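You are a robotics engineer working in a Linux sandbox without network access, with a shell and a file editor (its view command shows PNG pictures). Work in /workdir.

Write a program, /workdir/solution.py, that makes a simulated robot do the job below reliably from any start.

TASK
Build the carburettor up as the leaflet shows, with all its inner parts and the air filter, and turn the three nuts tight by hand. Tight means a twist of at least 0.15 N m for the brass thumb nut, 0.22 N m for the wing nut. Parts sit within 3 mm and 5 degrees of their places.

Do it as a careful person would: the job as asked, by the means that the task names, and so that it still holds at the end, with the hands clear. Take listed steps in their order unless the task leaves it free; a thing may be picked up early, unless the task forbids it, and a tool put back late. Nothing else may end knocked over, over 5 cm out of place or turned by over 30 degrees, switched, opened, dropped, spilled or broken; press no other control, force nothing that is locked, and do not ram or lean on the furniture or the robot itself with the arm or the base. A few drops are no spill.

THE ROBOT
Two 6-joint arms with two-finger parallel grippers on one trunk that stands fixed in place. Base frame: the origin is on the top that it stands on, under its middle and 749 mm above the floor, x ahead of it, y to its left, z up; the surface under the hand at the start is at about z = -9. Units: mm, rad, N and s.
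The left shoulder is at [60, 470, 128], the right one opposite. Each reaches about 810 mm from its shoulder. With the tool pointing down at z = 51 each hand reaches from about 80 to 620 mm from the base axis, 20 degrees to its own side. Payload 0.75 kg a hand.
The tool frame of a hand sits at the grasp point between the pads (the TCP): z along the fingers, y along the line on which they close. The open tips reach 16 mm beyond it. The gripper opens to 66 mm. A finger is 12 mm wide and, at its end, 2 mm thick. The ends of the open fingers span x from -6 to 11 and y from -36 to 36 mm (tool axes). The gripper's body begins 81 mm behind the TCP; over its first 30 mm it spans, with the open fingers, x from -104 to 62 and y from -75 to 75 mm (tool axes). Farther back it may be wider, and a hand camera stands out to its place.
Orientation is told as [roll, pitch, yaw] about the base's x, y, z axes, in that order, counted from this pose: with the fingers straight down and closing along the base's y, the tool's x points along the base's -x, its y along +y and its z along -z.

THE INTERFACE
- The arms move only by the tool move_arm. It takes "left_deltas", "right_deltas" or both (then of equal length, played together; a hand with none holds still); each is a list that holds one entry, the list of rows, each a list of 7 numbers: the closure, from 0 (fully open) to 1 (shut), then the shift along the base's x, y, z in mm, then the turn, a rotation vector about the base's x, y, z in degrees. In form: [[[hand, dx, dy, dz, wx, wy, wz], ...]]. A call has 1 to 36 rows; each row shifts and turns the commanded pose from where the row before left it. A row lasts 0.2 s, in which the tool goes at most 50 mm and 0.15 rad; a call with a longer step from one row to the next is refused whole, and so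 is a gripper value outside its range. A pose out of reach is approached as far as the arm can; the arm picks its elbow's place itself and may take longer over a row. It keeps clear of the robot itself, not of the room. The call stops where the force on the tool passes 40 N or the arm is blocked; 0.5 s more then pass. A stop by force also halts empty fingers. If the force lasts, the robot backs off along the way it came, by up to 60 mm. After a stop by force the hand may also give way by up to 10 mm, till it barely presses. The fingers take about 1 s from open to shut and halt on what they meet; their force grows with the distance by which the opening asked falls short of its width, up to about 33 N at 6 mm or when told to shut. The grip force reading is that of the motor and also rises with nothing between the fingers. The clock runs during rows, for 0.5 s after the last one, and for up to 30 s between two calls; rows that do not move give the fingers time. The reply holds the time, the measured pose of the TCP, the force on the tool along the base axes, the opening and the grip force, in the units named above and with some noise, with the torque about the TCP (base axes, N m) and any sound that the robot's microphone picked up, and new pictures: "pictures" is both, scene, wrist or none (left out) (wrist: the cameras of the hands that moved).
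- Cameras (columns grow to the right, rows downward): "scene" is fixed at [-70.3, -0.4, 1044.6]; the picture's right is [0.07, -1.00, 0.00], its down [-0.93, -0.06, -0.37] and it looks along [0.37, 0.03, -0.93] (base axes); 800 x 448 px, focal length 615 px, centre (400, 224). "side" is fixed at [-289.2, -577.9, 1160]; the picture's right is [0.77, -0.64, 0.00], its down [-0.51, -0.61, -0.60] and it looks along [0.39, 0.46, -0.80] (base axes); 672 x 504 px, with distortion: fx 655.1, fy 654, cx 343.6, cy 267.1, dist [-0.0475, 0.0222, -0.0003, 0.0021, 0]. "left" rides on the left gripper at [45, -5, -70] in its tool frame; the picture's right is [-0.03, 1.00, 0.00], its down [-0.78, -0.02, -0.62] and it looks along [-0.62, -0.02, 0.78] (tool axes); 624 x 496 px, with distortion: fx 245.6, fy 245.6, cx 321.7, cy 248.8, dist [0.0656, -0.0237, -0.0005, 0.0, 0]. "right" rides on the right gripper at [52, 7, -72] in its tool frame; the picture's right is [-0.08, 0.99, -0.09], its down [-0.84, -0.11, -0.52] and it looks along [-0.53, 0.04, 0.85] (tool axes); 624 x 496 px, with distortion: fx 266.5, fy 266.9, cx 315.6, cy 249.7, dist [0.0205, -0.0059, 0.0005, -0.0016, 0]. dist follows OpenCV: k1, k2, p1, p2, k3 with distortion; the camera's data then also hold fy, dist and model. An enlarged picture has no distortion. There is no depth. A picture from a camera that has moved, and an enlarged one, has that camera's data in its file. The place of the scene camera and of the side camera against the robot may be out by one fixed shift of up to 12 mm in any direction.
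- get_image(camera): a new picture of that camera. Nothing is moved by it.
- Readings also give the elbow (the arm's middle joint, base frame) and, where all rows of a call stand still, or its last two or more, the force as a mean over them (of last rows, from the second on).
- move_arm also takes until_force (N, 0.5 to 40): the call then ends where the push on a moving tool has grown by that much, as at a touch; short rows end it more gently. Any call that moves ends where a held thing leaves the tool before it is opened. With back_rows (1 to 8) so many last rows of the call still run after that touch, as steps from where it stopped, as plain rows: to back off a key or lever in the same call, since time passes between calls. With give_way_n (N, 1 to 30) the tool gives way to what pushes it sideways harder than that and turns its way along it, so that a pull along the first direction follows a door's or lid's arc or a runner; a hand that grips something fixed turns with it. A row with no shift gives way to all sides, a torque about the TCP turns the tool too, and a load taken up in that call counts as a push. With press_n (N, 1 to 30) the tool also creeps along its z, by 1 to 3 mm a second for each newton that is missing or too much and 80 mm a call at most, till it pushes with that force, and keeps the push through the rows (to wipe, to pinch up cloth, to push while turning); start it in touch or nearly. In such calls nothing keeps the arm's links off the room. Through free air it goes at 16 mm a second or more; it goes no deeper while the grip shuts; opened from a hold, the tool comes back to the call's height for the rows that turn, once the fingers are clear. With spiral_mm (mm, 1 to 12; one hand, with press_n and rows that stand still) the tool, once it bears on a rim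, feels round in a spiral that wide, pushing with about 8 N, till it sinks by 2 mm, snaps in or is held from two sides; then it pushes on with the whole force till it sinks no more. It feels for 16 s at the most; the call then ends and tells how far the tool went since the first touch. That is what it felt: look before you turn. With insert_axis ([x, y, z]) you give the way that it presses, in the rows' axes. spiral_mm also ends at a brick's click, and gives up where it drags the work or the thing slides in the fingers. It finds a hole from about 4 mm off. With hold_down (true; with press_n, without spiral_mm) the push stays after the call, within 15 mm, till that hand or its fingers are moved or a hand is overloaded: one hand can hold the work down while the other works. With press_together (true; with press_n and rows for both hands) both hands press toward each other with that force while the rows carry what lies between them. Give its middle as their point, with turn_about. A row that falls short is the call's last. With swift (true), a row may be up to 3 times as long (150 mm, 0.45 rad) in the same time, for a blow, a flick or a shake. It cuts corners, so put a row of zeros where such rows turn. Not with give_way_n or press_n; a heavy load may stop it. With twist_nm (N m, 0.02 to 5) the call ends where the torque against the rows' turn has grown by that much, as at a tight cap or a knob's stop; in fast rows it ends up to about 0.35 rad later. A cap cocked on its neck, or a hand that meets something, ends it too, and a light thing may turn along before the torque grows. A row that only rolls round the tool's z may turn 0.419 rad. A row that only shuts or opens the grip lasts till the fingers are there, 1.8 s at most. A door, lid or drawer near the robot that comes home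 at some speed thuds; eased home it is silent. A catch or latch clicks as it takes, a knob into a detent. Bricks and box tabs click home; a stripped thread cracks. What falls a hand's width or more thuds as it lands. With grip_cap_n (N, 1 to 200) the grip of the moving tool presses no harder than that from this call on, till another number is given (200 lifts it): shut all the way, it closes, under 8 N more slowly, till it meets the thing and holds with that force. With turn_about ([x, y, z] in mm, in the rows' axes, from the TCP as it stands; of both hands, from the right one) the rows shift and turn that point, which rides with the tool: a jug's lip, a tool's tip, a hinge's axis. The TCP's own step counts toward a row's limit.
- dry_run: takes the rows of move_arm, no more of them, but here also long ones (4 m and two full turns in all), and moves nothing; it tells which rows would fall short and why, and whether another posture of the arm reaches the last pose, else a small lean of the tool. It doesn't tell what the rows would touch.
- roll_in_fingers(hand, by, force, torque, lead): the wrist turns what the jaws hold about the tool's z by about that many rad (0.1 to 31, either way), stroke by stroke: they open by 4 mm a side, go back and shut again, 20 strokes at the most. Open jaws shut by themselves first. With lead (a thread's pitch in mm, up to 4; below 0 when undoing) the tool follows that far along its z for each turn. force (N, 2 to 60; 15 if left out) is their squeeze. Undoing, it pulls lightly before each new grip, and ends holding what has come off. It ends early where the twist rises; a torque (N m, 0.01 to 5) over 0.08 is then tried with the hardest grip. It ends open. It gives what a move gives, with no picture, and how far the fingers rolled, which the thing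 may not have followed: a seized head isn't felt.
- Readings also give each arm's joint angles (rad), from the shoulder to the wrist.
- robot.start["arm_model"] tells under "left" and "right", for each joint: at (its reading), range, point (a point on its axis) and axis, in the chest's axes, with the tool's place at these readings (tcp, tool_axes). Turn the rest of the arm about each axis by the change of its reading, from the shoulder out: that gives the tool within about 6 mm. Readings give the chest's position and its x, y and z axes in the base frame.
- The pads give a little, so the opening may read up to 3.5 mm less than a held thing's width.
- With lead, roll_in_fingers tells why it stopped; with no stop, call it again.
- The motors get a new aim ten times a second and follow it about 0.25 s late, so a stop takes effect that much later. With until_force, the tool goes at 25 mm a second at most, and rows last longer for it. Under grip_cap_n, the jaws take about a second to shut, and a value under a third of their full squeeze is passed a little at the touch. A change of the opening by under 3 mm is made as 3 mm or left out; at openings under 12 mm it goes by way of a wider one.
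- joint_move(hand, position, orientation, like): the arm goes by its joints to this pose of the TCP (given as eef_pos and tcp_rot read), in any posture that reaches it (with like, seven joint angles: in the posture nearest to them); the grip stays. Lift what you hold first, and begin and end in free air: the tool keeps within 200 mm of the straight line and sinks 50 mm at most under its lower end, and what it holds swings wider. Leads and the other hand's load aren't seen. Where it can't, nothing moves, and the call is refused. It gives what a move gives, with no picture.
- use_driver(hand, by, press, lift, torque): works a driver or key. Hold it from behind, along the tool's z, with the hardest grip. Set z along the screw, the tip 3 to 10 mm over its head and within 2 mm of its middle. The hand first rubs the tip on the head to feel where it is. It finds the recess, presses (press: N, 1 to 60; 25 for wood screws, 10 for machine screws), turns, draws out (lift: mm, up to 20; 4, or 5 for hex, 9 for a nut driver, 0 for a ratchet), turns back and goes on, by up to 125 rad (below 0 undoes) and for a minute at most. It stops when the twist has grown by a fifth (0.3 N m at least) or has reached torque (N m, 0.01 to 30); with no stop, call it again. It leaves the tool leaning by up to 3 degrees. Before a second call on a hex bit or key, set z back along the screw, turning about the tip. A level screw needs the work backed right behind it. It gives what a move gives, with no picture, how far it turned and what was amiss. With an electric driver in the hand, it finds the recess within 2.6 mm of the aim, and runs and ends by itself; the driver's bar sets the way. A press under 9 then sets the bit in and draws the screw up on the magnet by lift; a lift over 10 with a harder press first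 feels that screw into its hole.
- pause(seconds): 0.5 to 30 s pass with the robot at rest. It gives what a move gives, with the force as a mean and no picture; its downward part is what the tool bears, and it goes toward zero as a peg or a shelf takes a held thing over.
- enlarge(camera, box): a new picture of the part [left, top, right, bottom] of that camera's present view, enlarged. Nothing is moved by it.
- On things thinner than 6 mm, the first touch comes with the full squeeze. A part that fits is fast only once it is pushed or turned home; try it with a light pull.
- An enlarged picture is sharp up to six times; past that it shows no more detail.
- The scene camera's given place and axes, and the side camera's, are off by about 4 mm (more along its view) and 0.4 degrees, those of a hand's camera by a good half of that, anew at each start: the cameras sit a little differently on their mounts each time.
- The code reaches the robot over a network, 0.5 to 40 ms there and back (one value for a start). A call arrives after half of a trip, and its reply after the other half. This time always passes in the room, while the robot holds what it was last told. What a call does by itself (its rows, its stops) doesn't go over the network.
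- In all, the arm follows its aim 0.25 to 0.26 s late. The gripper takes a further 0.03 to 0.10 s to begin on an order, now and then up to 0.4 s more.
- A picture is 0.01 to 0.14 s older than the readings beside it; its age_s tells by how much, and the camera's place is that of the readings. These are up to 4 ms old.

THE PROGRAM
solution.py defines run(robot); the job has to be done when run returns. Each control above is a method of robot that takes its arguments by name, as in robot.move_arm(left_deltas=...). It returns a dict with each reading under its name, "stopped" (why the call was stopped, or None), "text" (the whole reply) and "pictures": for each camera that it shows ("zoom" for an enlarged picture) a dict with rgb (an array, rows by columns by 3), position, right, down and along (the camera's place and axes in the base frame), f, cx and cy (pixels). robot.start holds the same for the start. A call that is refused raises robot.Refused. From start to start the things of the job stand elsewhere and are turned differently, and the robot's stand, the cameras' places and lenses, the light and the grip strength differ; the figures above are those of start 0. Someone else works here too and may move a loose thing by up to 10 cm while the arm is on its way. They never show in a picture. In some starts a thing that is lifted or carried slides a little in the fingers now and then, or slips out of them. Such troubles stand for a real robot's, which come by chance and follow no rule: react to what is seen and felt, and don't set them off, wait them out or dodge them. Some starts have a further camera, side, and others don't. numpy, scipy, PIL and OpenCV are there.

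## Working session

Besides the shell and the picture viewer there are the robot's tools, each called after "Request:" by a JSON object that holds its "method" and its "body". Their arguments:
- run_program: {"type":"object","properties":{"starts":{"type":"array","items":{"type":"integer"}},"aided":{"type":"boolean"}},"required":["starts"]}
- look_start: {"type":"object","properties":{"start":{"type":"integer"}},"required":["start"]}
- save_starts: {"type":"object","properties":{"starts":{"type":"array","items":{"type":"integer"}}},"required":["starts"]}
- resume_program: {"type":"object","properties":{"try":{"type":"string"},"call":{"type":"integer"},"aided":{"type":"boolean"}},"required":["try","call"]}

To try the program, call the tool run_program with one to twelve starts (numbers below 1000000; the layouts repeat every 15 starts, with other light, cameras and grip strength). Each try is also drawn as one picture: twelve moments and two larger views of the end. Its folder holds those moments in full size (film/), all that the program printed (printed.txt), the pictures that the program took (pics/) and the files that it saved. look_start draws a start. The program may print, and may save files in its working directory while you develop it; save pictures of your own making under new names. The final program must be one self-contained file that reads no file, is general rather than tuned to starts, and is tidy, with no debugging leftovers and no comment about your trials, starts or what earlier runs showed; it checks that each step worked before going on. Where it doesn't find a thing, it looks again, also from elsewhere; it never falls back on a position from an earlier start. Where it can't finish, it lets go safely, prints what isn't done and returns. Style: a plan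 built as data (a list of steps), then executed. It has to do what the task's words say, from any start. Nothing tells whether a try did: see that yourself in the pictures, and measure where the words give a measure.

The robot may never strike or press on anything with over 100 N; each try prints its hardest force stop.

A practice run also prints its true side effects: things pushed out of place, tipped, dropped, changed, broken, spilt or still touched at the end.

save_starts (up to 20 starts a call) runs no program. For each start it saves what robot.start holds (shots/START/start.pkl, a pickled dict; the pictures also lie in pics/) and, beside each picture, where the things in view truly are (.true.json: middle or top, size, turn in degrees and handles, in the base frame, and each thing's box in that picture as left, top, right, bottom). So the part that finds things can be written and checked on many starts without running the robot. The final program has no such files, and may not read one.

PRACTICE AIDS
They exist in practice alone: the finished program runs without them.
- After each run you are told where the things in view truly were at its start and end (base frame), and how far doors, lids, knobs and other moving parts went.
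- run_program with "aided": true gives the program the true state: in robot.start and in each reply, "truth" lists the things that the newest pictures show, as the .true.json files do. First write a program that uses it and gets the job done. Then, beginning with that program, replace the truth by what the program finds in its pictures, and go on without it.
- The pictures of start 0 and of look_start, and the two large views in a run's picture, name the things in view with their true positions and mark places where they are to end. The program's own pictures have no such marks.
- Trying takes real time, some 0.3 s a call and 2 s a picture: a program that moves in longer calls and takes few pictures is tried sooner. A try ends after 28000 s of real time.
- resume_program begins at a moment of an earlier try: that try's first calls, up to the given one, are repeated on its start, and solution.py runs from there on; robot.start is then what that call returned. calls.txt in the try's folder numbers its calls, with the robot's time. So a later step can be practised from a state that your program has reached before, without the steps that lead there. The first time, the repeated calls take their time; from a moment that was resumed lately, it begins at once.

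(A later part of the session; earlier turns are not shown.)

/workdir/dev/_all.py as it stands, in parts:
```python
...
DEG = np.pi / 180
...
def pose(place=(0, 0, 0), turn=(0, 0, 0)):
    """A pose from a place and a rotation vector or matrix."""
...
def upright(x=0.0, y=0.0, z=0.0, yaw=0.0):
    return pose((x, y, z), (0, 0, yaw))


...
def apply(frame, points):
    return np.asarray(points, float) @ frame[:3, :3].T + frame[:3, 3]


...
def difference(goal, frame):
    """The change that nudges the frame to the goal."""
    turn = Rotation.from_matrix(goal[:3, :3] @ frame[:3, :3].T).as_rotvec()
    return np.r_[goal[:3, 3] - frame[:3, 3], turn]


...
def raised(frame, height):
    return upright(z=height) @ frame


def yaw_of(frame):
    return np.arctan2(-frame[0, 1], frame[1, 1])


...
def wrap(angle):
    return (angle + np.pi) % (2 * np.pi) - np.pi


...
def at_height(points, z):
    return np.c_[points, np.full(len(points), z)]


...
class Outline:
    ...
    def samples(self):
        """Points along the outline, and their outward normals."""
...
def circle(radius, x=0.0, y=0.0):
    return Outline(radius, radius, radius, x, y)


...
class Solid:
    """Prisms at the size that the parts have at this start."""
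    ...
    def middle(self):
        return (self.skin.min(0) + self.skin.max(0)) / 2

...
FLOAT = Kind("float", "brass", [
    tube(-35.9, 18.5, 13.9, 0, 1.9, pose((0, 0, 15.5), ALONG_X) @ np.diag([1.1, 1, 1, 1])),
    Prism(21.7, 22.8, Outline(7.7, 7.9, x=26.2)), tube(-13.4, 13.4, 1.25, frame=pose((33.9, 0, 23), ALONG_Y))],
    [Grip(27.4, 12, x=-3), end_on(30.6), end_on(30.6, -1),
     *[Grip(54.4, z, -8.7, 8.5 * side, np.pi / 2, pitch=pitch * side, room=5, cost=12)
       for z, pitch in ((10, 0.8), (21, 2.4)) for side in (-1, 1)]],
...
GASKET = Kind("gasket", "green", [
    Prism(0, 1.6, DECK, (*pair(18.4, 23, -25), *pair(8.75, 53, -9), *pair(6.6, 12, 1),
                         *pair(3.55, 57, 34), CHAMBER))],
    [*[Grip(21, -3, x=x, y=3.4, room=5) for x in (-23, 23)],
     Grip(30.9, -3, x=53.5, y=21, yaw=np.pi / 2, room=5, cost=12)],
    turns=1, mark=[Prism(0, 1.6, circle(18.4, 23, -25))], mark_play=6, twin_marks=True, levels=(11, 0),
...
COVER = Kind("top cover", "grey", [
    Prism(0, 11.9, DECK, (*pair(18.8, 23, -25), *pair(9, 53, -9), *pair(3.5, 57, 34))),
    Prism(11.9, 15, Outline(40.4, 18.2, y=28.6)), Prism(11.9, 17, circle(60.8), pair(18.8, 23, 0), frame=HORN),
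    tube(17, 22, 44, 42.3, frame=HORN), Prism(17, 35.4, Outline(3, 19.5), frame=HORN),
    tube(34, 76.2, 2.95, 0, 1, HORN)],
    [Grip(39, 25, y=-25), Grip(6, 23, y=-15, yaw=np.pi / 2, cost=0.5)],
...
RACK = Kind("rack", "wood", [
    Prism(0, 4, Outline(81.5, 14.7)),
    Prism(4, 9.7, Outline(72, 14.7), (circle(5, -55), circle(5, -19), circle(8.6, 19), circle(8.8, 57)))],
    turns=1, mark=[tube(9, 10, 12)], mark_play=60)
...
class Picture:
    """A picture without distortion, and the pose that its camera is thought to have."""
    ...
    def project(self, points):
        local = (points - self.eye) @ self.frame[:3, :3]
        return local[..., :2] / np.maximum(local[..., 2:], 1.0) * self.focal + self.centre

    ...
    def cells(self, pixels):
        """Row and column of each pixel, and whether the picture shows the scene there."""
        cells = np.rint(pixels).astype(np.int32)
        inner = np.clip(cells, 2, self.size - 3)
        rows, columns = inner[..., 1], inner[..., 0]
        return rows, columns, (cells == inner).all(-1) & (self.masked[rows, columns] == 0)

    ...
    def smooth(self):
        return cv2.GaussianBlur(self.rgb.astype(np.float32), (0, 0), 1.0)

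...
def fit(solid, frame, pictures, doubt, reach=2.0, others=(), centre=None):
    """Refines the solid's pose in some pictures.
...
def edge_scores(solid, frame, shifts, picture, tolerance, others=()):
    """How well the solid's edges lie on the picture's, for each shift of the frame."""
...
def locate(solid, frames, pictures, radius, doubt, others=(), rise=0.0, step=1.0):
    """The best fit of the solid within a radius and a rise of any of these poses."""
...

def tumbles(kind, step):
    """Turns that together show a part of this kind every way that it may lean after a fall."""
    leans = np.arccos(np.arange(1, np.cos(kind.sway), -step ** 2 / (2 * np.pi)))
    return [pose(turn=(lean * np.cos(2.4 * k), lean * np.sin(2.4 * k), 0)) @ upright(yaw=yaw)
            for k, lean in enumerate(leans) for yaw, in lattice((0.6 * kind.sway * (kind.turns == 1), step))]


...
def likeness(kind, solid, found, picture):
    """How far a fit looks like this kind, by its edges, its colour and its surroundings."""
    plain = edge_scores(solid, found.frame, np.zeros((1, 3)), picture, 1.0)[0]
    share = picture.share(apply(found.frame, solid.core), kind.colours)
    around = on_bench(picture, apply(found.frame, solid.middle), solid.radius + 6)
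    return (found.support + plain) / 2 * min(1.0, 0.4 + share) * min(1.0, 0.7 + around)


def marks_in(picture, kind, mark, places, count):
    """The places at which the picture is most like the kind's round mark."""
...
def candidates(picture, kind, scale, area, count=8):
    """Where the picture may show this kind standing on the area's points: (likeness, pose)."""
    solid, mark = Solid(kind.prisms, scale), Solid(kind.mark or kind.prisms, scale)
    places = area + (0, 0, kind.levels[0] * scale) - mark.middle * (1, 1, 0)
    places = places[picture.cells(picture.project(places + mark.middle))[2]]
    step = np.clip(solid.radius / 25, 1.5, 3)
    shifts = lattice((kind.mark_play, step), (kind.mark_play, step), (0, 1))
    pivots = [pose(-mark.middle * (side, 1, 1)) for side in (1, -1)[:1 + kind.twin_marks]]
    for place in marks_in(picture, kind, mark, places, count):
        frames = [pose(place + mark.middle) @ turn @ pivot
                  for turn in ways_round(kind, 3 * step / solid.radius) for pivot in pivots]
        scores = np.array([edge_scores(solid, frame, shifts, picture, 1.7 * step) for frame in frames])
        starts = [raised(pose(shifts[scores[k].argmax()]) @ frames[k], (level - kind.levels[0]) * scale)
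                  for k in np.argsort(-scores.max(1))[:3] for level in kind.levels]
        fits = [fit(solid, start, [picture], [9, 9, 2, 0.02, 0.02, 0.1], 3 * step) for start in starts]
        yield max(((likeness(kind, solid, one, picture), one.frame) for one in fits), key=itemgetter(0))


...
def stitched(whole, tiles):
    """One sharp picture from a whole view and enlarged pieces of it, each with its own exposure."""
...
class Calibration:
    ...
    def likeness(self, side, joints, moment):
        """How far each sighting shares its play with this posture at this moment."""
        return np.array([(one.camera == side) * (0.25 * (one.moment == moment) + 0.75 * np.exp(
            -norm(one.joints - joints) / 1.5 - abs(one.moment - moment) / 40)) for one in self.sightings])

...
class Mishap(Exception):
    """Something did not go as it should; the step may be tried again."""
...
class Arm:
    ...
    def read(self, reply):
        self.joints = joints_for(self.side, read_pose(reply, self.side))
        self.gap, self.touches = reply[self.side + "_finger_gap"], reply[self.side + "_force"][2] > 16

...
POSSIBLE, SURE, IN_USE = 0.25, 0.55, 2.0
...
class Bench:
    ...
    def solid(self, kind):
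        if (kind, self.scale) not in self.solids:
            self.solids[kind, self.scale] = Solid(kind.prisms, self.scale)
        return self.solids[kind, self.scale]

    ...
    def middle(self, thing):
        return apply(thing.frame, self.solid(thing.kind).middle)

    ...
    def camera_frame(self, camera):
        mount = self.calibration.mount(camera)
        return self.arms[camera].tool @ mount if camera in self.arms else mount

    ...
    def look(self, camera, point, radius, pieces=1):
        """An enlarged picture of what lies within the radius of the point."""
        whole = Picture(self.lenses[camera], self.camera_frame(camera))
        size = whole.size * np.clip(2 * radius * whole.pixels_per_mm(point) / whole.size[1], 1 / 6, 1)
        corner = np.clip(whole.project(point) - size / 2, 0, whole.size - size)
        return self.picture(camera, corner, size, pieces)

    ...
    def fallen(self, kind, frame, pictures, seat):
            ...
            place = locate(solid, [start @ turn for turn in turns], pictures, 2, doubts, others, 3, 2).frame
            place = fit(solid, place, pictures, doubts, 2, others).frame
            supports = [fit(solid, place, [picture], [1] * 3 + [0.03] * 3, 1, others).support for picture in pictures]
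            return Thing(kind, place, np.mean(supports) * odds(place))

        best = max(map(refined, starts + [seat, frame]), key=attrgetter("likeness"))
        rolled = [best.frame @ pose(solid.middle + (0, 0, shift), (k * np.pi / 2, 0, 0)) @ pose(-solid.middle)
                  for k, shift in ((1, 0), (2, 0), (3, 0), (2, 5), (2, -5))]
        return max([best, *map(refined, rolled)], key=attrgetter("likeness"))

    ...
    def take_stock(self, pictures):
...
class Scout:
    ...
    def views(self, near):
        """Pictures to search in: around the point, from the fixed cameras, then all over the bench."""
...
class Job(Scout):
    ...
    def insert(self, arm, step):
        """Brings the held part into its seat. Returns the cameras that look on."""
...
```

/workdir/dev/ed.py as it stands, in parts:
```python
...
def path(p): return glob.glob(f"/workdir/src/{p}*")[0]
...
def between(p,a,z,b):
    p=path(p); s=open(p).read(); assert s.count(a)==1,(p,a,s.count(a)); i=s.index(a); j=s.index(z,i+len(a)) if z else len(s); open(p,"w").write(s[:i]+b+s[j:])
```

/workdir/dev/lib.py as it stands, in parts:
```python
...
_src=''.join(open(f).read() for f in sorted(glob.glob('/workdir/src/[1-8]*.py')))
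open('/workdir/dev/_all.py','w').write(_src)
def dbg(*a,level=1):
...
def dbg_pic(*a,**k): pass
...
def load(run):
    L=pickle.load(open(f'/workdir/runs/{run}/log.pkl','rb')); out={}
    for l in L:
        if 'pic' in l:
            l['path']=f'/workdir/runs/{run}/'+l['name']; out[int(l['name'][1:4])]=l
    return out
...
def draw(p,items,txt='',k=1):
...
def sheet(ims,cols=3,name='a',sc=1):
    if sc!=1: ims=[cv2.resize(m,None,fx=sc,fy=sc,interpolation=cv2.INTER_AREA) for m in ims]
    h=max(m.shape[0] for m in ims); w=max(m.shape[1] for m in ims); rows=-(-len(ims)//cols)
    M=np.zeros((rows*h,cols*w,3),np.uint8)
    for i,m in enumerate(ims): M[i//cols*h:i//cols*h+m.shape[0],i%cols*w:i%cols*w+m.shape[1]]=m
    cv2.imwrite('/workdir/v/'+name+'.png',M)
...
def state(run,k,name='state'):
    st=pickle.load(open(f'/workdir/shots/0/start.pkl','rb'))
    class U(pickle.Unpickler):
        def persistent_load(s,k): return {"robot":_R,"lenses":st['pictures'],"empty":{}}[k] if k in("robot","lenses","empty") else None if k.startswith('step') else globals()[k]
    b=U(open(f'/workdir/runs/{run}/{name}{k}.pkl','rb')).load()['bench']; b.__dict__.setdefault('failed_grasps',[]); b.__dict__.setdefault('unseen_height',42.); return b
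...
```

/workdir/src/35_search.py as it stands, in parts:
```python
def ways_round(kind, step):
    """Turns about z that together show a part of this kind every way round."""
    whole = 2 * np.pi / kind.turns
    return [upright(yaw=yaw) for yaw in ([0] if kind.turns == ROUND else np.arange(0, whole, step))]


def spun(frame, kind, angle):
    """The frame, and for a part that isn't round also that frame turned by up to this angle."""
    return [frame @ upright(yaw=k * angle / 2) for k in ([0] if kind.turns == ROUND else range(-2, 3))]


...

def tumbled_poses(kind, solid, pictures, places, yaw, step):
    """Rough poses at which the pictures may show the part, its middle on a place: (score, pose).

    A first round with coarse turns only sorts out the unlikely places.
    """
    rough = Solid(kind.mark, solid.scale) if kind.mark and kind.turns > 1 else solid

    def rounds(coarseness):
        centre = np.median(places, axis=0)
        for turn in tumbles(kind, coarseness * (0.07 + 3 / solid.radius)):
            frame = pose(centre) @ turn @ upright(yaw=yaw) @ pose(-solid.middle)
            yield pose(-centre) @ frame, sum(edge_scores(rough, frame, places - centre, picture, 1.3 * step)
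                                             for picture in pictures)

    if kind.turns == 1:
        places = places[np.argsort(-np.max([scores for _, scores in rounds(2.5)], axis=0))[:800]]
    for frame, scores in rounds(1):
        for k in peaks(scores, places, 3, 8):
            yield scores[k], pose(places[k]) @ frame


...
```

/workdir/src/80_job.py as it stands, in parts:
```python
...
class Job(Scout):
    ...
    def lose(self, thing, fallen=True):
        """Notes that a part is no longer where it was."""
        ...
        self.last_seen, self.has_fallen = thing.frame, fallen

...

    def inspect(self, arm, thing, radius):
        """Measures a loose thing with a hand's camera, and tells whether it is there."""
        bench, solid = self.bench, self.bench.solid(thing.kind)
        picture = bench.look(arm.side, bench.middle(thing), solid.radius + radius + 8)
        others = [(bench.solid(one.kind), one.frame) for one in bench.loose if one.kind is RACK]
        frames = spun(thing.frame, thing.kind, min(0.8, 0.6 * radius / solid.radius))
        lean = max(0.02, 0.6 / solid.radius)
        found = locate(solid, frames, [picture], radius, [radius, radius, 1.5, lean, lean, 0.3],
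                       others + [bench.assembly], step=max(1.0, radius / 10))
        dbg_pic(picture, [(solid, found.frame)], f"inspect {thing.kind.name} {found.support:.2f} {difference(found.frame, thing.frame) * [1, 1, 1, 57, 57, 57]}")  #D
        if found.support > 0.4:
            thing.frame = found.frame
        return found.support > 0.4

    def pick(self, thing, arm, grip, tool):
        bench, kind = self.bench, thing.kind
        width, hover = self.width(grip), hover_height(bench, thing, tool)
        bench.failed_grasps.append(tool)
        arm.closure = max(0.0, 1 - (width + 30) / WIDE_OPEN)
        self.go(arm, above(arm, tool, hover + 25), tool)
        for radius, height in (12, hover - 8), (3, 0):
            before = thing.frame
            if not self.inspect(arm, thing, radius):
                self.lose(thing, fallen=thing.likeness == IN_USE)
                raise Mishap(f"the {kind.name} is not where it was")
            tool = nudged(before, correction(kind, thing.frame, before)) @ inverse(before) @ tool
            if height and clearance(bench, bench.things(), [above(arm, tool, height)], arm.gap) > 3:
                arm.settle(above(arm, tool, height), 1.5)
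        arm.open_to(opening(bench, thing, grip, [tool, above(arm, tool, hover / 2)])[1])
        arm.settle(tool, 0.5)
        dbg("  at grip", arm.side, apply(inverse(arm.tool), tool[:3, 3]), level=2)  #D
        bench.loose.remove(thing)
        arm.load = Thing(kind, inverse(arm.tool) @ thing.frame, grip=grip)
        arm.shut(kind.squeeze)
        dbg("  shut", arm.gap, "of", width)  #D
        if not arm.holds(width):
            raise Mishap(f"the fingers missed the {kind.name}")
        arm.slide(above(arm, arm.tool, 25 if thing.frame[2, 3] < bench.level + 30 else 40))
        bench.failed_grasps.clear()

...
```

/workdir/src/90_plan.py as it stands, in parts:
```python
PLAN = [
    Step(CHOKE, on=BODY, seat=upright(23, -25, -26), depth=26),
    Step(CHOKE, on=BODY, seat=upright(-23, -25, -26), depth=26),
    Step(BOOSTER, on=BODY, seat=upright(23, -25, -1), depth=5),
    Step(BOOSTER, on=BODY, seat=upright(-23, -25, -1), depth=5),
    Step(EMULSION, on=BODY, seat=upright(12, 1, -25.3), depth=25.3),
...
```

```bash
cd /workdir; cp -r src src_bak7; cat > /tmp/e1.py <<'EOF'
import sys; sys.path.insert(0,'/workdir/dev'); from ed import *
sub('35','''def tumbles(kind, step):''','''def about_turns(kind, scale, frame):
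    """The poses, half a turn from this one, that a part with one right way round may be mistaken for."""
    mark = Solid(kind.mark or kind.prisms, scale).middle * (not kind.twin_marks, 1, 0)
    return [frame @ upright(*2 * pivot, np.pi) for pivot in (mark, np.zeros(3)) if kind.turns == 1]


def tumbles(kind, step):''')
sub('35','''    for place in marks_in(picture, kind, mark, places, count):
''','''
    def best_of(starts):
        fits = [fit(solid, start, [picture], [9, 9, 2, 0.02, 0.02, 0.1], 3 * step) for start in starts]
        return max(((likeness(kind, solid, one, picture), one.frame) for one in fits),
                   key=itemgetter(0), default=(0.0, None))

    for place in marks_in(picture, kind, mark, places, count):
''')
sub('35','''        starts = [raised(pose(shifts[scores[k].argmax()]) @ frames[k], (level - kind.levels[0]) * scale)
                  for k in np.argsort(-scores.max(1))[:3] for level in kind.levels]
        fits = [fit(solid, start, [picture], [9, 9, 2, 0.02, 0.02, 0.1], 3 * step) for start in starts]
        yield max(((likeness(kind, solid, one, picture), one.frame) for one in fits), key=itemgetter(0))
''','''        best = best_of(raised(pose(shifts[scores[k].argmax()]) @ frames[k], (level - kind.levels[0]) * scale)
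                       for k in np.argsort(-scores.max(1))[:3] for level in kind.levels)
        turned = best_of(about_turns(kind, scale, best[1]))
        yield turned if turned[0] > max(best[0], 0) else best
''')
EOF
python /tmp/e1.py
cat > dev/stock.py <<'EOF'
import sys; sys.path.insert(0,'/workdir/dev')
from lib import *
import lib
def overviews(run,b):
    fs=sorted(glob.glob(f'/workdir/runs/{run}/pics/*_zoom.png'),key=lambda f:int(f.split('/')[-1].split('_')[0]))
    def rd(f):
        d=json.load(open(f[:-3]+'json')); d['rgb']=cv2.imread(f)[:,:,::-1]; return d
    return [Picture(stitched(rd(fs[10*k]),[rd(f) for f in fs[10*k+1:10*k+10]]),b.camera_frame(c)) for k,c in enumerate(b.fixed)]
if __name__=='__main__':
  for run in sys.argv[1:]:
    b=state(run,0); old=b.loose; P=overviews(run,b); b.loose=[]
    t=time.process_time(); b.take_stock(P); out=f'{run} {len(P)} {time.process_time()-t:.0f}s'
    for k in (COVER,GASKET,FLOAT,RACK):
        o=[t for t in old if t.kind is k]; n=[t for t in b.loose if t.kind is k]
        if not o or not n: out+=f' | {k.name} none'; continue
        o,n=o[0],n[0]; s=b.solid(k)
        rev=max(likeness(k,s,fit(s,f,[p],[9,9,2,.02,.02,.1],6),p) for p in P for f in about_turns(k,b.scale,n.frame))
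        out+=f' | {k.name[-5:]} {o.likeness:.2f}>{n.likeness:.2f} ({wrap(yaw_of(n.frame)-yaw_of(o.frame))/DEG:.0f}) rev {rev:.2f}'
    print(out,flush=True)
EOF
(timeout 560 python -u dev/stock.py 040_start178 040_start166 040_start173 040_start175 040_start176 040_start179 040_start186 040_start191 > /tmp/s1.txt 2>&1 &
timeout 560 python -u dev/stock.py $(ls runs | grep -E "^036") > /tmp/s2.txt 2>&1; wait); cat /tmp/s1.txt /tmp/s2.txt
```

```text
040_start178 2 30s | cover 0.55>0.55 (0) rev 0.46 | asket 0.90>0.90 (0) rev 0.33 | float 0.69>0.70 (0) rev 0.45 | rack 0.74>0.74 (0) rev 0.60
040_start166 2 29s | cover 0.71>0.71 (0) rev 0.52 | asket 0.89>0.89 (0) rev 0.33 | float 0.67>0.67 (0) rev 0.46 | rack 0.75>0.75 (0) rev 0.60
040_start173 2 32s | cover 0.69>0.69 (0) rev 0.54 | asket 0.87>0.87 (0) rev 0.35 | float 0.71>0.71 (0) rev 0.50 | rack 0.69>0.69 (0) rev 0.59
040_start175 2 30s | cover 0.70>0.70 (0) rev 0.51 | asket 0.90>0.90 (0) rev 0.33 | float 0.72>0.72 (0) rev 0.48 | rack 0.61>0.61 (0) rev 0.52
040_start176 2 28s | cover 0.71>0.71 (0) rev 0.55 | asket 0.90>0.90 (0) rev 0.34 | float 0.68>0.69 (0) rev 0.52 | rack 0.63>0.63 (0) rev 0.53
040_start179 2 28s | cover 0.72>0.72 (0) rev 0.53 | asket 0.90>0.90 (0) rev 0.36 | float 0.79>0.79 (0) rev 0.56 | rack 0.62>0.62 (0) rev 0.51
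040_start186 2 28s | cover 0.71>0.71 (0) rev 0.52 | asket 0.88>0.88 (0) rev 0.35 | float 0.70>0.70 (0) rev 0.52 | rack 0.66>0.66 (0) rev 0.58
040_start191 2 30s | cover 0.71>0.71 (0) rev 0.52 | asket 0.87>0.87 (0) rev 0.32 | float 0.68>0.73 (-0) rev 0.54 | rack 0.70>0.70 (0) rev 0.56
036_start150 2 29s | cover 0.75>0.75 (0) rev 0.52 | asket 0.89>0.89 (0) rev 0.36 | float 0.74>0.75 (0) rev 0.51 | rack 0.59>0.59 (0) rev 0.52
036_start151 2 27s | cover 0.65>0.65 (0) rev 0.49 | asket 0.85>0.85 (0) rev 0.35 | float 0.72>0.72 (0) rev 0.48 | rack 0.65>0.65 (0) rev 0.52
036_start152 2 32s | cover 0.74>0.74 (0) rev 0.54 | asket 0.88>0.88 (0) rev 0.33 | float 0.78>0.78 (0) rev 0.56 | rack 0.76>0.76 (0) rev 0.63
036_start153 2 28s | cover 0.73>0.73 (0) rev 0.52 | asket 0.89>0.89 (0) rev 0.32 | float 0.81>0.81 (0) rev 0.55 | rack 0.65>0.65 (0) rev 0.58
036_start154 2 29s | cover 0.69>0.69 (0) rev 0.52 | asket 0.91>0.91 (0) rev 0.35 | float 0.66>0.71 (1) rev 0.49 | rack 0.58>0.58 (0) rev 0.48
036_start155 2 29s | cover 0.70>0.70 (0) rev 0.53 | asket 0.88>0.88 (0) rev 0.39 | float 0.70>0.70 (0) rev 0.50 | rack 0.36>0.36 (0) rev 0.28
036_start157 2 29s | cover 0.72>0.72 (0) rev 0.56 | asket 0.86>0.86 (0) rev 0.33 | float 0.72>0.74 (0) rev 0.50 | rack 0.61>0.61 (0) rev 0.53
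036_start159 2 29s | cover 0.66>0.66 (0) rev 0.53 | asket 0.87>0.87 (0) rev 0.37 | float 0.73>0.73 (0) rev 0.57 | rack 0.61>0.61 (0) rev 0.46
```

```bash
cd /workdir; grep -n "about_turns" src/*; cat > /tmp/t1.py <<'EOF'
import sys; sys.path.insert(0,'/workdir/dev')
from stock import *
run='040_start178'; b=state(run,0); P=overviews(run,b)
t=[t for t in b.loose if t.kind is COVER][0]; s=b.solid(COVER); ims=[]
print(t.frame[:3,3],yaw_of(t.frame)/DEG,b.level)
for p in P:
    for f in [t.frame]+about_turns(COVER,b.scale,t.frame)[:1]:
        r=fit(s,f,[p],[9,9,2,.02,.02,.1],9)
        txt='sup %.2f like %.2f yaw %.1f'%(r.support,likeness(COVER,s,r,p),yaw_of(r.frame)/DEG); print(txt)
        m=draw(p,[(s,r.frame)],k=2); c=(2*p.project(b.middle(t))).astype(int)
        m=m[max(c[1]-230,0):c[1]+230,max(c[0]-230,0):c[0]+230].copy(); cv2.putText(m,txt,(4,14),0,.5,(0,255,255),1); ims.append(m)
sheet(ims,4)
EOF
timeout 200 python -u /tmp/t1.py
```

```text
src/35_search.py:12:def about_turns(kind, scale, frame):
src/35_search.py:75:        turned = best_of(about_turns(kind, scale, best[1]))
[ 220.49 -410.67   -2.31] 81.70635271281793 -2.456644829440336
sup 0.62 like 0.55 yaw 81.8
sup 0.77 like 0.46 yaw -98.2
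sup 0.44 like 0.28 yaw 82.0
sup 0.63 like 0.41 yaw -98.4
```

View /workdir/v/a.png

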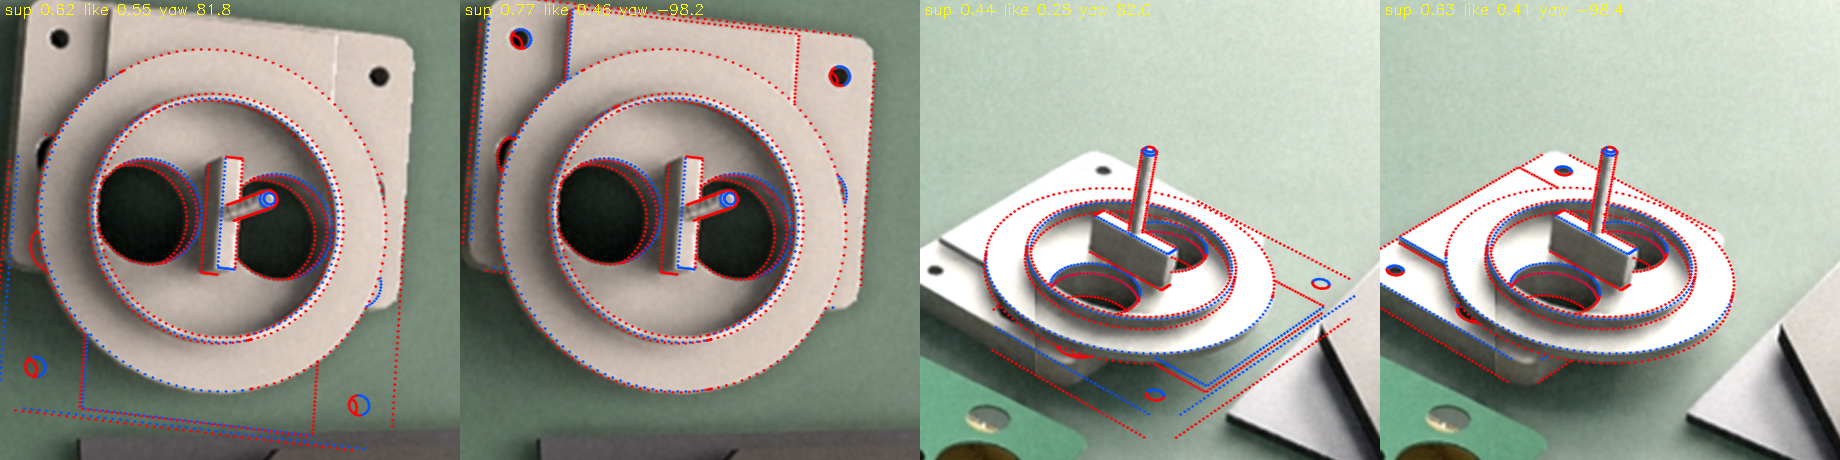

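```bash
cd /workdir; cat > /tmp/e2.py <<'EOF'
import sys; sys.path.insert(0,'/workdir/dev'); from ed import *
s=open('/workdir/src/35_search.py').read()
a=s.index("\n    def best_of(starts):"); b=s.index("def tumbled_poses")
s=s[:a]+'''    refined = partial(fit, solid, pictures=[picture], doubt=[9, 9, 2, 0.02, 0.02, 0.1], reach=3 * step)
    rated = partial(likeness, kind, solid, picture=picture)
    for place in marks_in(picture, kind, mark, places, count):
        frames = [pose(place + mark.middle) @ turn @ pivot
                  for turn in ways_round(kind, 3 * step / solid.radius) for pivot in pivots]
        scores = np.array([edge_scores(solid, frame, shifts, picture, 1.7 * step) for frame in frames])
        starts = [raised(pose(shifts[scores[k].argmax()]) @ frames[k], (level - kind.levels[0]) * scale)
                  for k in np.argsort(-scores.max(1))[:3] for level in kind.levels]
        found = max(map(refined, starts), key=rated)
        best = max([found, *map(refined, about_turns(kind, scale, found.frame))], key=attrgetter("support"))
        yield max(rated(found), rated(best)), best.frame


'''+s[b:]
open('/workdir/src/35_search.py','w').write(s)
sub('60','''        return max([best, *map(refined, rolled)], key=attrgetter("likeness"))''',
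'''        rivals = rolled + about_turns(kind, self.scale, best.frame)
        return max([best, *map(refined, rivals)], key=attrgetter("likeness"))''')
between('80','    def inspect(','    def pick(','''    def inspect(self, arm, thing, radius):
        """Measures a loose thing with a hand's camera. Raises a Mishap unless it stands about as was thought."""
        bench, kind, solid = self.bench, thing.kind, self.bench.solid(thing.kind)
        picture = bench.look(arm.side, bench.middle(thing), solid.radius + radius + 8)
        others = [(bench.solid(one.kind), one.frame) for one in bench.loose if one.kind is RACK] + [bench.assembly]
        lean, spin = max(0.02, 0.6 / solid.radius), min(0.8, 0.6 * radius / solid.radius)
        found, *turned = (locate(solid, spun(frame, kind, spin), [picture], radius,
                                 [radius, radius, 1.5, lean, lean, 0.3], others, step=max(1.0, radius / 10))
                          for frame in [thing.frame] + about_turns(kind, bench.scale, thing.frame))
        dbg_pic(picture, [(solid, found.frame)], f"inspect {thing.kind.name} {found.support:.2f} {difference(found.frame, thing.frame) * [1, 1, 1, 57, 57, 57]} {np.array([t.support for t in turned])}")  #D
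        for other in turned:
            if other.support > max(found.support + 0.04, 0.6):
                thing.frame = other.frame
                raise Mishap(f"the {kind.name} stands the other way round")
        if found.support <= 0.4:
            self.lose(thing, fallen=thing.likeness == IN_USE)
            raise Mishap(f"the {kind.name} is not where it was")
        thing.frame = found.frame

''')
sub('80','''            if not self.inspect(arm, thing, radius):
                self.lose(thing, fallen=thing.likeness == IN_USE)
                raise Mishap(f"the {kind.name} is not where it was")
''','''            self.inspect(arm, thing, radius)
''')
EOF
python /tmp/e2.py; sed -n '/def inspect/,/def put_down/p' src/80_job.py | head -40
cat > /tmp/t2.py <<'EOF'
import sys; sys.path.insert(0,'/workdir/dev')
from stock import *
for run in sys.argv[1:]:
    out=run
    b=state(run,0); P=overviews(run,b); t=[t for t in b.loose if t.kind is COVER][0]
    for p in P:
        r,c,_=p.cells(p.project(apply(t.frame,at_height(circle(52,0,-25).samples()[0],17)*b.scale)))
        L=np.log(p.smooth[r,c]+10); m=np.median(L-L[:,1:2],0)
        r,c,_=p.cells(p.project(b.bare_spots)); L=np.log(p.smooth[r,c]+10); g=np.median(L-L[:,1:2],0)
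        out+=' cov(%.2f %.2f) bench(%.2f %.2f)'%(m[0],m[2],g[0],g[2])
    for k in (9,10,11):
        b=state(run,k); kind=PLAN[k].kind; s=b.solid(kind); out+=' | '+kind.name[-5:]
        for (c,w,sc,fr,pics),radius in zip(views(run,k,('inspect',))[:2],(12,3)):
            lean, spin = max(0.02, 0.6 / s.radius), min(0.8, 0.6 * radius / s.radius)
            R=[locate(s,spun(f,kind,spin),pics,radius,[radius,radius,1.5,lean,lean,.3],[b.assembly],step=max(1,radius/10)).support for f in [fr]+about_turns(kind,b.scale,fr)]
            out+=' %.2f/%.2f'%(R[0],max(R[1:]))
    print(out,flush=True)
EOF
( (timeout 100 python -u dev/stock.py 040_start178; timeout 150 python -u /tmp/t2.py 040_start178 040_start166 036_start153 036_start155) > /tmp/s1.txt 2>&1 &
timeout 200 python -u /tmp/t2.py 040_start173 040_start175 040_start176 040_start179 036_start151 036_start159 > /tmp/s2.txt 2>&1; wait); cat /tmp/s1.txt /tmp/s2.txt
```

```text
    def inspect(self, arm, thing, radius):
        """Measures a loose thing with a hand's camera. Raises a Mishap unless it stands about as was thought."""
        bench, kind, solid = self.bench, thing.kind, self.bench.solid(thing.kind)
        picture = bench.look(arm.side, bench.middle(thing), solid.radius + radius + 8)
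        others = [(bench.solid(one.kind), one.frame) for one in bench.loose if one.kind is RACK] + [bench.assembly]
        lean, spin = max(0.02, 0.6 / solid.radius), min(0.8, 0.6 * radius / solid.radius)
        found, *turned = (locate(solid, spun(frame, kind, spin), [picture], radius,
                                 [radius, radius, 1.5, lean, lean, 0.3], others, step=max(1.0, radius / 10))
                          for frame in [thing.frame] + about_turns(kind, bench.scale, thing.frame))
        dbg_pic(picture, [(solid, found.frame)], f"inspect {thing.kind.name} {found.support:.2f} {difference(found.frame, thing.frame) * [1, 1, 1, 57, 57, 57]} {np.array([t.support for t in turned])}")  #D
        for other in turned:
            if other.support > max(found.support + 0.04, 0.6):
                thing.frame = other.frame
                raise Mishap(f"the {kind.name} stands the other way round")
        if found.support <= 0.4:
            self.lose(thing, fallen=thing.likeness == IN_USE)
            raise Mishap(f"the {kind.name} is not where it was")
        thing.frame = found.frame

    def pick(self, thing, arm, grip, tool):
        bench, kind = self.bench, thing.kind
        width, hover = self.width(grip), hover_height(bench, thing, tool)
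        bench.failed_grasps.append(tool)
        arm.closure = max(0.0, 1 - (width + 30) / WIDE_OPEN)
        self.go(arm, above(arm, tool, hover + 25), tool)
        for radius, height in (12, hover - 8), (3, 0):
            before = thing.frame
            self.inspect(arm, thing, radius)
            tool = nudged(before, correction(kind, thing.frame, before)) @ inverse(before) @ tool
            if height and clearance(bench, bench.things(), [above(arm, tool, height)], arm.gap) > 3:
                arm.settle(above(arm, tool, height), 1.5)
        arm.open_to(opening(bench, thing, grip, [tool, above(arm, tool, hover / 2)])[1])
        arm.settle(tool, 0.5)
        dbg("  at grip", arm.side, apply(inverse(arm.tool), tool[:3, 3]), level=2)  #D
        bench.loose.remove(thing)
        arm.load = Thing(kind, inverse(arm.tool) @ thing.frame, grip=grip)
        arm.shut(kind.squeeze)
        dbg("  shut", arm.gap, "of", width)  #D
        if not arm.holds(width):
            raise Mishap(f"the fingers missed the {kind.name}")
040_start178 2 41s | cover 0.55>0.55 (-180) rev 0.55 | asket 0.90>0.90 (0) rev 0.33 | float 0.69>0.70 (0) rev 0.45 | rack 0.74>0.74 (0) rev 0.60
040_start178 cov(0.07 -0.06) bench(-0.20 -0.15) cov(0.00 -0.00) bench(-0.20 -0.11) | float 0.89/0.78 0.86/0.77 | asket 0.92/0.33 0.92/0.40 | cover 0.62/0.79 0.61/0.77
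040_start166 cov(0.01 0.06) bench(-0.17 -0.00) cov(0.01 0.05) bench(-0.19 -0.01) | float 0.67/0.64 0.84/0.62 | asket 0.93/0.36 0.88/0.38 | cover 0.79/0.67 0.79/0.64
036_start153 cov(0.00 -0.08) bench(-0.26 -0.21) cov(0.00 -0.03) bench(-0.15 -0.17) | float 0.90/0.80 0.93/0.81 | asket 0.90/0.36 0.89/0.35 | cover 0.70/0.63 0.68/0.63
036_start155 cov(-0.07 -0.09) bench(-0.35 -0.30) cov(-0.14 -0.07) bench(-0.45 -0.29) | float 0.88/0.70 0.89/0.78 | asket 0.91/0.32 0.89/0.40 | cover 0.77/0.65 0.75/0.63
040_start173 cov(0.03 0.01) bench(-0.20 -0.12) cov(0.01 0.00) bench(-0.23 -0.13) | float 0.86/0.58 0.82/0.76 | asket 0.89/0.34 0.90/0.41 | cover 0.77/0.64 0.74/0.61
040_start175 cov(-0.05 0.01) bench(-0.32 -0.10) cov(-0.02 -0.03) bench(-0.33 -0.15) | float 0.87/0.76 0.90/0.77 | asket 0.91/0.34 0.89/0.39 | cover 0.79/0.66 0.77/0.64
040_start176 cov(-0.01 -0.03) bench(-0.23 -0.16) cov(-0.07 0.01) bench(-0.23 -0.11) | float 0.90/0.77 0.90/0.80 | asket 0.91/0.33 0.90/0.36 | cover 0.82/0.66 0.83/0.68
040_start179 cov(-0.06 0.07) bench(-0.34 0.04) cov(-0.10 0.08) bench(-0.40 0.03) | float 0.87/0.58 0.85/0.57 | asket 0.96/0.36 0.94/0.39 | cover 0.76/0.60 0.77/0.62
036_start151 cov(-0.03 0.05) bench(-0.34 -0.14) cov(0.02 0.04) bench(-0.36 -0.14) | float 0.85/0.67 0.84/0.64 | asket 0.92/0.34 0.87/0.35 | cover 0.75/0.62 0.74/0.59
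036_start159 cov(0.01 -0.08) bench(-0.27 -0.25) cov(0.01 -0.06) bench(-0.29 -0.25) | float 0.87/0.78 0.88/0.78 | asket 0.89/0.31 0.88/0.36 | cover 0.79/0.64 0.75/0.62
```

```bash
cd /workdir; ./build.py 11 11 040_start178
```

```text
resume at call 505
2635 lines
```

Request:
{"method": "resume_program", "body": {"try": "040_start178", "call": 505, "aided": true}}

```text
start 178: the program ran to its end; ended at 972 s after 74 calls; force stops 0; side effects: none; picture: runs/041_start178/film.png
truly, at the start (base frame, mm): brass emulsion tube middle [240.0, 201.0, 18.0], turned -92.0 degrees; brass emulsion tube middle [238.0, 166.0, 18.0], turned -92.0 degrees; pump spring middle [237.0, 129.0, 8.0], turned -92.0 degrees; pump plunger middle [235.0, 92.0, 10.0], turned -92.0 degrees; fuel strainer middle [289.0, 322.0, 14.0], turned -107.0 degrees; grey choke tube middle [398.0, -16.0, 11.0], turned -82.0 degrees; grey choke tube middle [320.0, 136.0, 11.0], turned -91.0 degrees; booster venturi middle [181.0, 221.0, 3.0], turned -63.0 degrees; booster venturi middle [314.0, 268.0, 3.0], turned -119.0 degrees; brass float middle [424.0, 69.0, 11.0], turned -123.0 degrees; green gasket middle [245.0, -239.0, 8.0], turned -92.0 degrees; top cover middle [247.0, -410.0, 33.0], turned -98.0 degrees; filter element middle [419.0, 197.0, 15.0], turned -98.0 degrees; filter lid middle [426.0, -153.0, 4.0], turned -93.0 degrees; brass thumb nut middle [369.0, -352.0, 5.0], turned -110.0 degrees; brass thumb nut middle [435.0, -305.0, 5.0], turned -64.0 degrees
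truly, at the end (base frame, mm): brass emulsion tube middle [284.0, -44.0, 59.0], turned 103.0 degrees; brass emulsion tube middle [283.0, -67.0, 59.0], turned 13.0 degrees; pump plunger middle [272.0, -106.0, 67.0], turned -37.0 degrees; fuel strainer middle [276.0, -3.0, 58.0], turned -167.0 degrees; grey choke tube middle [259.0, -32.0, 56.0], turned -133.0 degrees; grey choke tube middle [257.0, -77.0, 56.0], turned -60.0 degrees; booster venturi middle [258.0, -32.0, 73.0], turned -93.0 degrees; booster venturi middle [257.0, -76.0, 73.0], turned 148.0 degrees; brass float middle [311.0, -58.0, 56.0], turned -92.0 degrees; green gasket middle [282.0, -55.0, 67.0], turned -92.0 degrees; top cover middle [264.0, -55.0, 105.0], turned -92.0 degrees; filter element middle [419.0, 197.0, 15.0], turned -98.0 degrees; filter lid middle [426.0, -153.0, 4.0], turned -93.0 degrees; brass thumb nut middle [369.0, -352.0, 5.0], turned -110.0 degrees; brass thumb nut middle [435.0, -305.0, 5.0], turned -64.0 degrees; wing nut middle [225.0, 330.0, 4.0], turned -126.0 degrees
Trouble: the top cover stands the other way round.
```

```bash
cd /workdir; for r in 166 173 175 176 179 186 191; do echo -n "$r: "; awk '/\|STEP/{if(t)printf "%s ",t; t=""} /twist [0-9-]/{t=$3} END{print t}' runs/040_start$r/log.txt; done; for r in 179 186 175; do echo "== $r"; ./lg 040_start$r 1 16 16 | grep -v "twist" | cut -c1-130 | head -48; done
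```

```text
166: 0.341 0.246 0.349
173: 0.289 0.251 0.279
175: 0.270 0.242 0.357
176: 0.268 0.280 0.345
179: 0.229 0.241 0.340
186: 0.281 0.252 0.320
191: 0.304 0.312 0.330
== 179
1022|STEP 16 wing nut t=1803 cpu=348
1022|  plan wing nut 0.35 left [-0.07 0.32 0.3 0.01 0.94 -0.52] tilt 0.60
1024|  pic 506 inspect wing nut 0.79 [-7.34 2.69 1.85 0.64 -0.4 0.25]
1027|  pic 507 inspect wing nut 0.83 [ 0.15 -0.04 -0.55 0.27 -0.56 0.22]
1034|  shut 13.30 of 14.21
1039|  surprise left 27.07
1040|  line up [ 0.12 -2.94 -10.68 -0.41 -0.71 -0. ] support 0.55
1045|  line up [ 0.17 0.08 -0.1 -0.62 0.07 -0. ] support 0.58
1048|  on the stud -2.17 0.60 [ 0.05 0.44 6.38 2.2 -0.77 14.78]
1049|  stroke [ 3.11 -14.8 72.83] 2.69 6.20 0.099
1057|  pic 522 seat 0.70 [ 0.04 -0.02 5.21 -0.47 -0.16 -13.56]
1063|  stroke [ 0.12 -23.38 74.45] 2.69 13.40 0.069
1069|  pic 526 seat 0.65 [ 0.16 -0.09 4.83 -2.13 0.12 80.21]
1074|  stroke [ 0.06 -23.81 73.65] 2.69 13.30 0.070
1080|  pic 530 seat 0.65 [ 0.06 0.03 4.33 -1.54 0.59 84. ]
1084|  stroke [ 0.12 -24.13 72.47] 2.69 13.40 0.090
1090|  pic 534 seat 0.64 [ 0.06 0.03 3.52 -0.19 1.6 81.71]
1094|  stroke [ 0.05 -23.77 72.36] 2.69 13.40 0.060
1100|  pic 538 seat 0.63 [ 0.13 -0.01 3.03 -0.83 -0.15 75.14]
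1104|  stroke [ 0.16 -24.16 71.87] 2.69 12.50 0.070
1110|  pic 542 seat 0.65 [ 0.07 0. 2.93 -0.16 -1.57 -79.27]
1114|  stroke [ 0.26 -23.7 71.77] 2.70 13.40 0.060
1120|  pic 546 seat 0.66 [-0.01 0.09 2.33 0.36 0.46 78.84]
1126|  stroke [ 0.17 -23.61 71.06] 2.70 13.40 0.050
1132|  pic 550 seat 0.68 [ 0.08 0.02 1.84 -0.92 0.09 76.5 ]
1136|  stroke [ 0.29 -23.55 70.25] 2.71 12.50 0.020
1142|  pic 554 seat 0.67 [ 0.07 0. 1.48 -0.29 -1.48 -81.28]
1146|  stroke [ 0.05 -23.61 69.65] 2.70 13.40 0.050
1152|  pic 558 seat 0.65 [-0.02 0.07 0.77 1.28 0.33 78.33]
1157|  stroke [ 0.02 -23.67 69.32] 2.70 13.40 0.050
1163|  pic 562 seat 0.63 [ 0.07 0.14 0.3 1.83 0.03 76.66]
1167|  stroke [ 0.28 -24.09 69.49] 2.69 13.40 0.060
1173|  pic 566 seat 0.63 [-0.01 0.2 -0.08 0.72 0.32 77.33]
1177|  stroke [ 0.16 -23.64 67.95] 2.70 13.40 0.120
1183|  pic 570 seat 0.63 [ 0.04 0.01 -0.81 1.07 2.02 79.77]
1188|    TEXT stopped in row 9 (left hand): the torque grew by the amount asked; the commanded pose is now the measured one ['stop
1188|  stroke [ -0.04 -24.07 69.36] 0.45 12.60 0.020
1198|  pic 574 seat 0.64 [ 0.09 0.3 -0.11 -0.56 0.99 40.7 ]
1200|RESULT 0 left
1200|END t=2158 cpu=414
== 186
1144|STEP 16 wing nut t=1942 cpu=378
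1162|  plan wing nut inf
1163|  plan wing nut 5.68 left [-1.03 0.07 0.92 0.38 1.15 0.33] tilt 36.38
1165|  pic 553 inspect wing nut 0.75 [ 1.68 0.33 1.57 0.08 0.49 -0.47]
1169|  pic 554 inspect wing nut 0.82 [-0.4 -0.18 -0.21 0.17 0.14 -0.12]
1173|  shut 12.60 of 13.81
1174|  put down at [ 89.45 180.71 8.82] lean 0.00 hand 35.94
1181|  plan wing nut 0.47 left [-1.43 0.07 0.7 -0. 0.79 1.78] tilt 0.00
1183|  pic 555 inspect wing nut 0.74 [0.12 0.62 1.08 0.52 1.6 3.09]
1186|  pic 556 inspect wing nut 0.80 [ 0.16 0.04 -0.91 -0.89 0.28 1.01]
1192|  shut 12.60 of 13.81
1200|  line up [ 1.38 0.04 -11.09 -0.77 2.19 -0. ] support 0.59
1207|  line up [ 0.31 -0.43 0.02 -1.05 0.46 -0. ] support 0.65
1214|  line up [-0.71 -0.17 0.32 -0.15 0.15 -0. ] support 0.66
1221|  line up [-0.84 -1.14 -0.22 -0.12 0.27 -0. ] support 0.65
1228|  line up [-0.52 -0.31 -0.73 -0.01 0.51 -0. ] support 0.65
1231|  on the stud -2.13 0.64 [-0.13 -0.03 6.18 2.34 0.31 4.28]
1232|  stroke [ 0.45 -23.16 72.72] 2.70 12.80 0.033
1240|  pic 583 seat 0.54 [-0.16 0.2 5.39 -1.59 -1.58 56.39]
1248|  stroke [ 0.43 -23.1 74.02] 2.67 12.60 0.067
1254|  pic 587 seat 0.67 [-0.2 0.03 4.1 1.55 0.5 59.34]
1259|  stroke [ 0.31 -23.26 70.05] 2.68 12.80 0.057
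1265|  pic 591 seat 0.66 [-0.11 0.1 3.58 1.35 -0.41 56.08]
1272|  stroke [ 0.09 -23.42 71.13] 2.67 12.80 0.083
1278|  pic 595 seat 0.66 [-0.18 0.11 3.11 1.55 -0.2 57.33]
1285|  stroke [ 0.13 -23.3 69.21] 2.68 12.80 0.052
1291|  pic 599 seat 0.64 [-0.08 0.11 2.66 1.26 -0.39 55.79]
1297|  stroke [ -0.09 -24.08 69.12] 2.67 12.80 0.039
1303|  pic 603 seat 0.64 [-0.23 0.2 2.22 2.07 -0.35 56.48]
1308|  stroke [ -0.06 -23.91 68.65] 2.67 12.80 0.031
1314|  pic 607 seat 0.65 [-0.27 0.05 1.73 1.62 -0.96 55.46]
1321|  stroke [ 0.44 -23.28 67.95] 2.68 12.80 0.040
1327|  pic 611 seat 0.65 [-0.12 0.1 1.25 1.36 -0.59 58.05]
1334|  stroke [ 0.3 -23.33 65.63] 2.67 12.80 0.044
1340|  pic 615 seat 0.63 [-0.22 0.05 0.74 1.51 -1.27 55.73]
1346|  stroke [ 0.06 -23.66 66.59] 2.67 12.80 0.040
1352|  pic 619 seat 0.65 [-0. -0.02 0.22 0.36 -1.47 61.33]
1356|  stroke [ 0.16 -23.47 65.11] 2.68 12.80 0.070
1362|  pic 623 seat 0.68 [ 0.46 1.72 -0.32 2.4 -1.7 61.35]
1368|    TEXT stopped in row 27 (left hand): the torque grew by the amount asked; the commanded pose is now the measured one ['sto
1368|  stroke [ 0.03 -22.97 65.33] 2.67 12.00 0.006
1373|  surprise left 26.35
1374|  pic 627 seat 0.61 [ 0.78 1.37 -0.76 -2.91 1.5 80.43]
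1381|    TEXT stopped in row 6 (left hand): the torque grew by the amount asked; the commanded pose is now the measured one ['stop
1381|  stroke [ 0.14 -21.99 68.04] -0.40 12.20 -0.128
1394|  pic 631 seat 0.65 [ 0.35 1.6 -0.72 1.56 1.68 59.42]
1396|RESULT 0 left
1396|END t=2423 cpu=491
== 175
1008|STEP 16 wing nut t=1762 cpu=393
1010|  pic 510 confirm wing nut 0.76 [217.96 519.14 -8.46]
1035|  plan wing nut inf
1044|  plan wing nut 6.23 left [ 0.81 0.06 0.93 -0.42 1.12 -0.38] tilt 35.63
1046|  pic 511 inspect wing nut 0.77 [-0.47 -0.02 -0.81 -0.84 0.62 0.91]
1049|  pic 512 inspect wing nut 0.83 [-0.22 0.07 -0.04 -0.4 -0.03 -0.12]
1053|  shut 2.10 of 14.42
1053|MISHAP the fingers missed the wing nut
1054|  lost at [217.06 518.71 -9.79] 2.10
1076|  TRACE 1 cpu=415
1076|  pic 515 trace 0.68 [216.34 508.53 -4.36] lean 1
1094|  plan wing nut inf
1100|  plan wing nut 7.49 left [ 0.15 -0.06 0.95 0.08 1.02 0.17] tilt 19.42
1102|  pic 516 inspect wing nut 0.78 [-0.88 0.02 3.04 0.08 0.04 -1.09]
1106|  pic 517 inspect wing nut 0.85 [ 0.07 -0.17 -0.17 -0.06 -0.17 0.02]
1110|  shut 31.80 of 32.63
1111|  put down at [414.73 50.77 14.03] lean 0.00 hand 20.08
1119|  plan wing nut 1.54 left [-0.87 0.84 -0.6 0. 1.33 -0.93] tilt 0.00
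1121|  pic 518 inspect wing nut 0.71 [-0.19 0.14 0.77 -1.39 -1.22 0.54]
1124|  pic 519 inspect wing nut 0.73 [-0.05 0.52 -0.3 2.18 -0.33 0.03]
1128|  shut 13.70 of 14.42
1135|  line up [ 2.98 -2.09 -5.94 -1.55 -1.58 0. ] support 0.62
1142|  line up [ 0.07 0.97 -0.29 0.12 -0.47 0. ] support 0.63
1148|  line up [-0.06 0.16 -0.3 -0.05 -0.5 0. ] support 0.63
1151|  on the stud -2.57 0.60 [ 0.14 0.22 6.1 1.91 -0.4 -5.22]
1152|  stroke [ 0.87 -24.74 71.64] 2.70 12.80 0.033
1155|  pulled True -3.28 0.48
1161|  pic 542 seat 0.57 [ 0.24 -0.36 4.96 -1.61 -0.67 70.15]
1165|  stroke [ 0.18 -24.95 74.72] 2.72 13.70 0.058
1171|  pic 546 seat 0.58 [ 0.09 -0.36 4.45 -0.62 -0.21 49.36]
1177|  stroke [ 0.98 -24.6 75.09] 2.72 13.70 0.021
1183|  pic 550 seat 0.62 [ 0.06 -0.24 3.91 -0.2 -0.41 46.74]
1190|  stroke [ 0.34 -25.15 73.94] 2.72 13.70 0.008
1196|  pic 554 seat 0.62 [-0.04 -0.3 3.47 -0.26 -0.03 48.16]
1201|  stroke [ 0.8 -24.61 72.67] 2.73 13.70 0.004
1207|  pic 558 seat 0.60 [ 0.02 -0.38 2.94 -0.21 0.17 47.02]
1211|  stroke [ 0.13 -25.41 72.41] 2.72 13.70 0.006
1217|  pic 562 seat 0.62 [ 0.04 -0.38 2.45 -0.42 0.08 47.18]
1223|  stroke [ 0.94 -24.49 71.74] 2.72 13.70 0.056
1229|  pic 566 seat 0.62 [ 0.09 -0.24 1.95 -0.06 -0.29 48.09]
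1236|  stroke [ 0.86 -24.95 71.7 ] 2.73 13.70 0.024
1242|  pic 570 seat 0.63 [ 0.06 -0.38 1.44 -0.3 0.05 47.43]
1248|  stroke [ 0.38 -25.54 71.45] 2.72 13.70 -0.013
1254|  pic 574 seat 0.63 [ 0.12 -0.21 0.96 0.08 -0.37 47.65]
1260|  stroke [ 0.13 -25.49 70.65] 2.72 13.70 0.001
1266|  pic 578 seat 0.62 [ 0.02 -0.07 0.44 1.06 -0.4 47.58]
1271|  stroke [ 0.24 -25.25 70.66] 2.73 13.70 0.055
1277|  pic 582 seat 0.59 [ 0.04 -0.05 0.06 0.87 -0.46 47.69]
```

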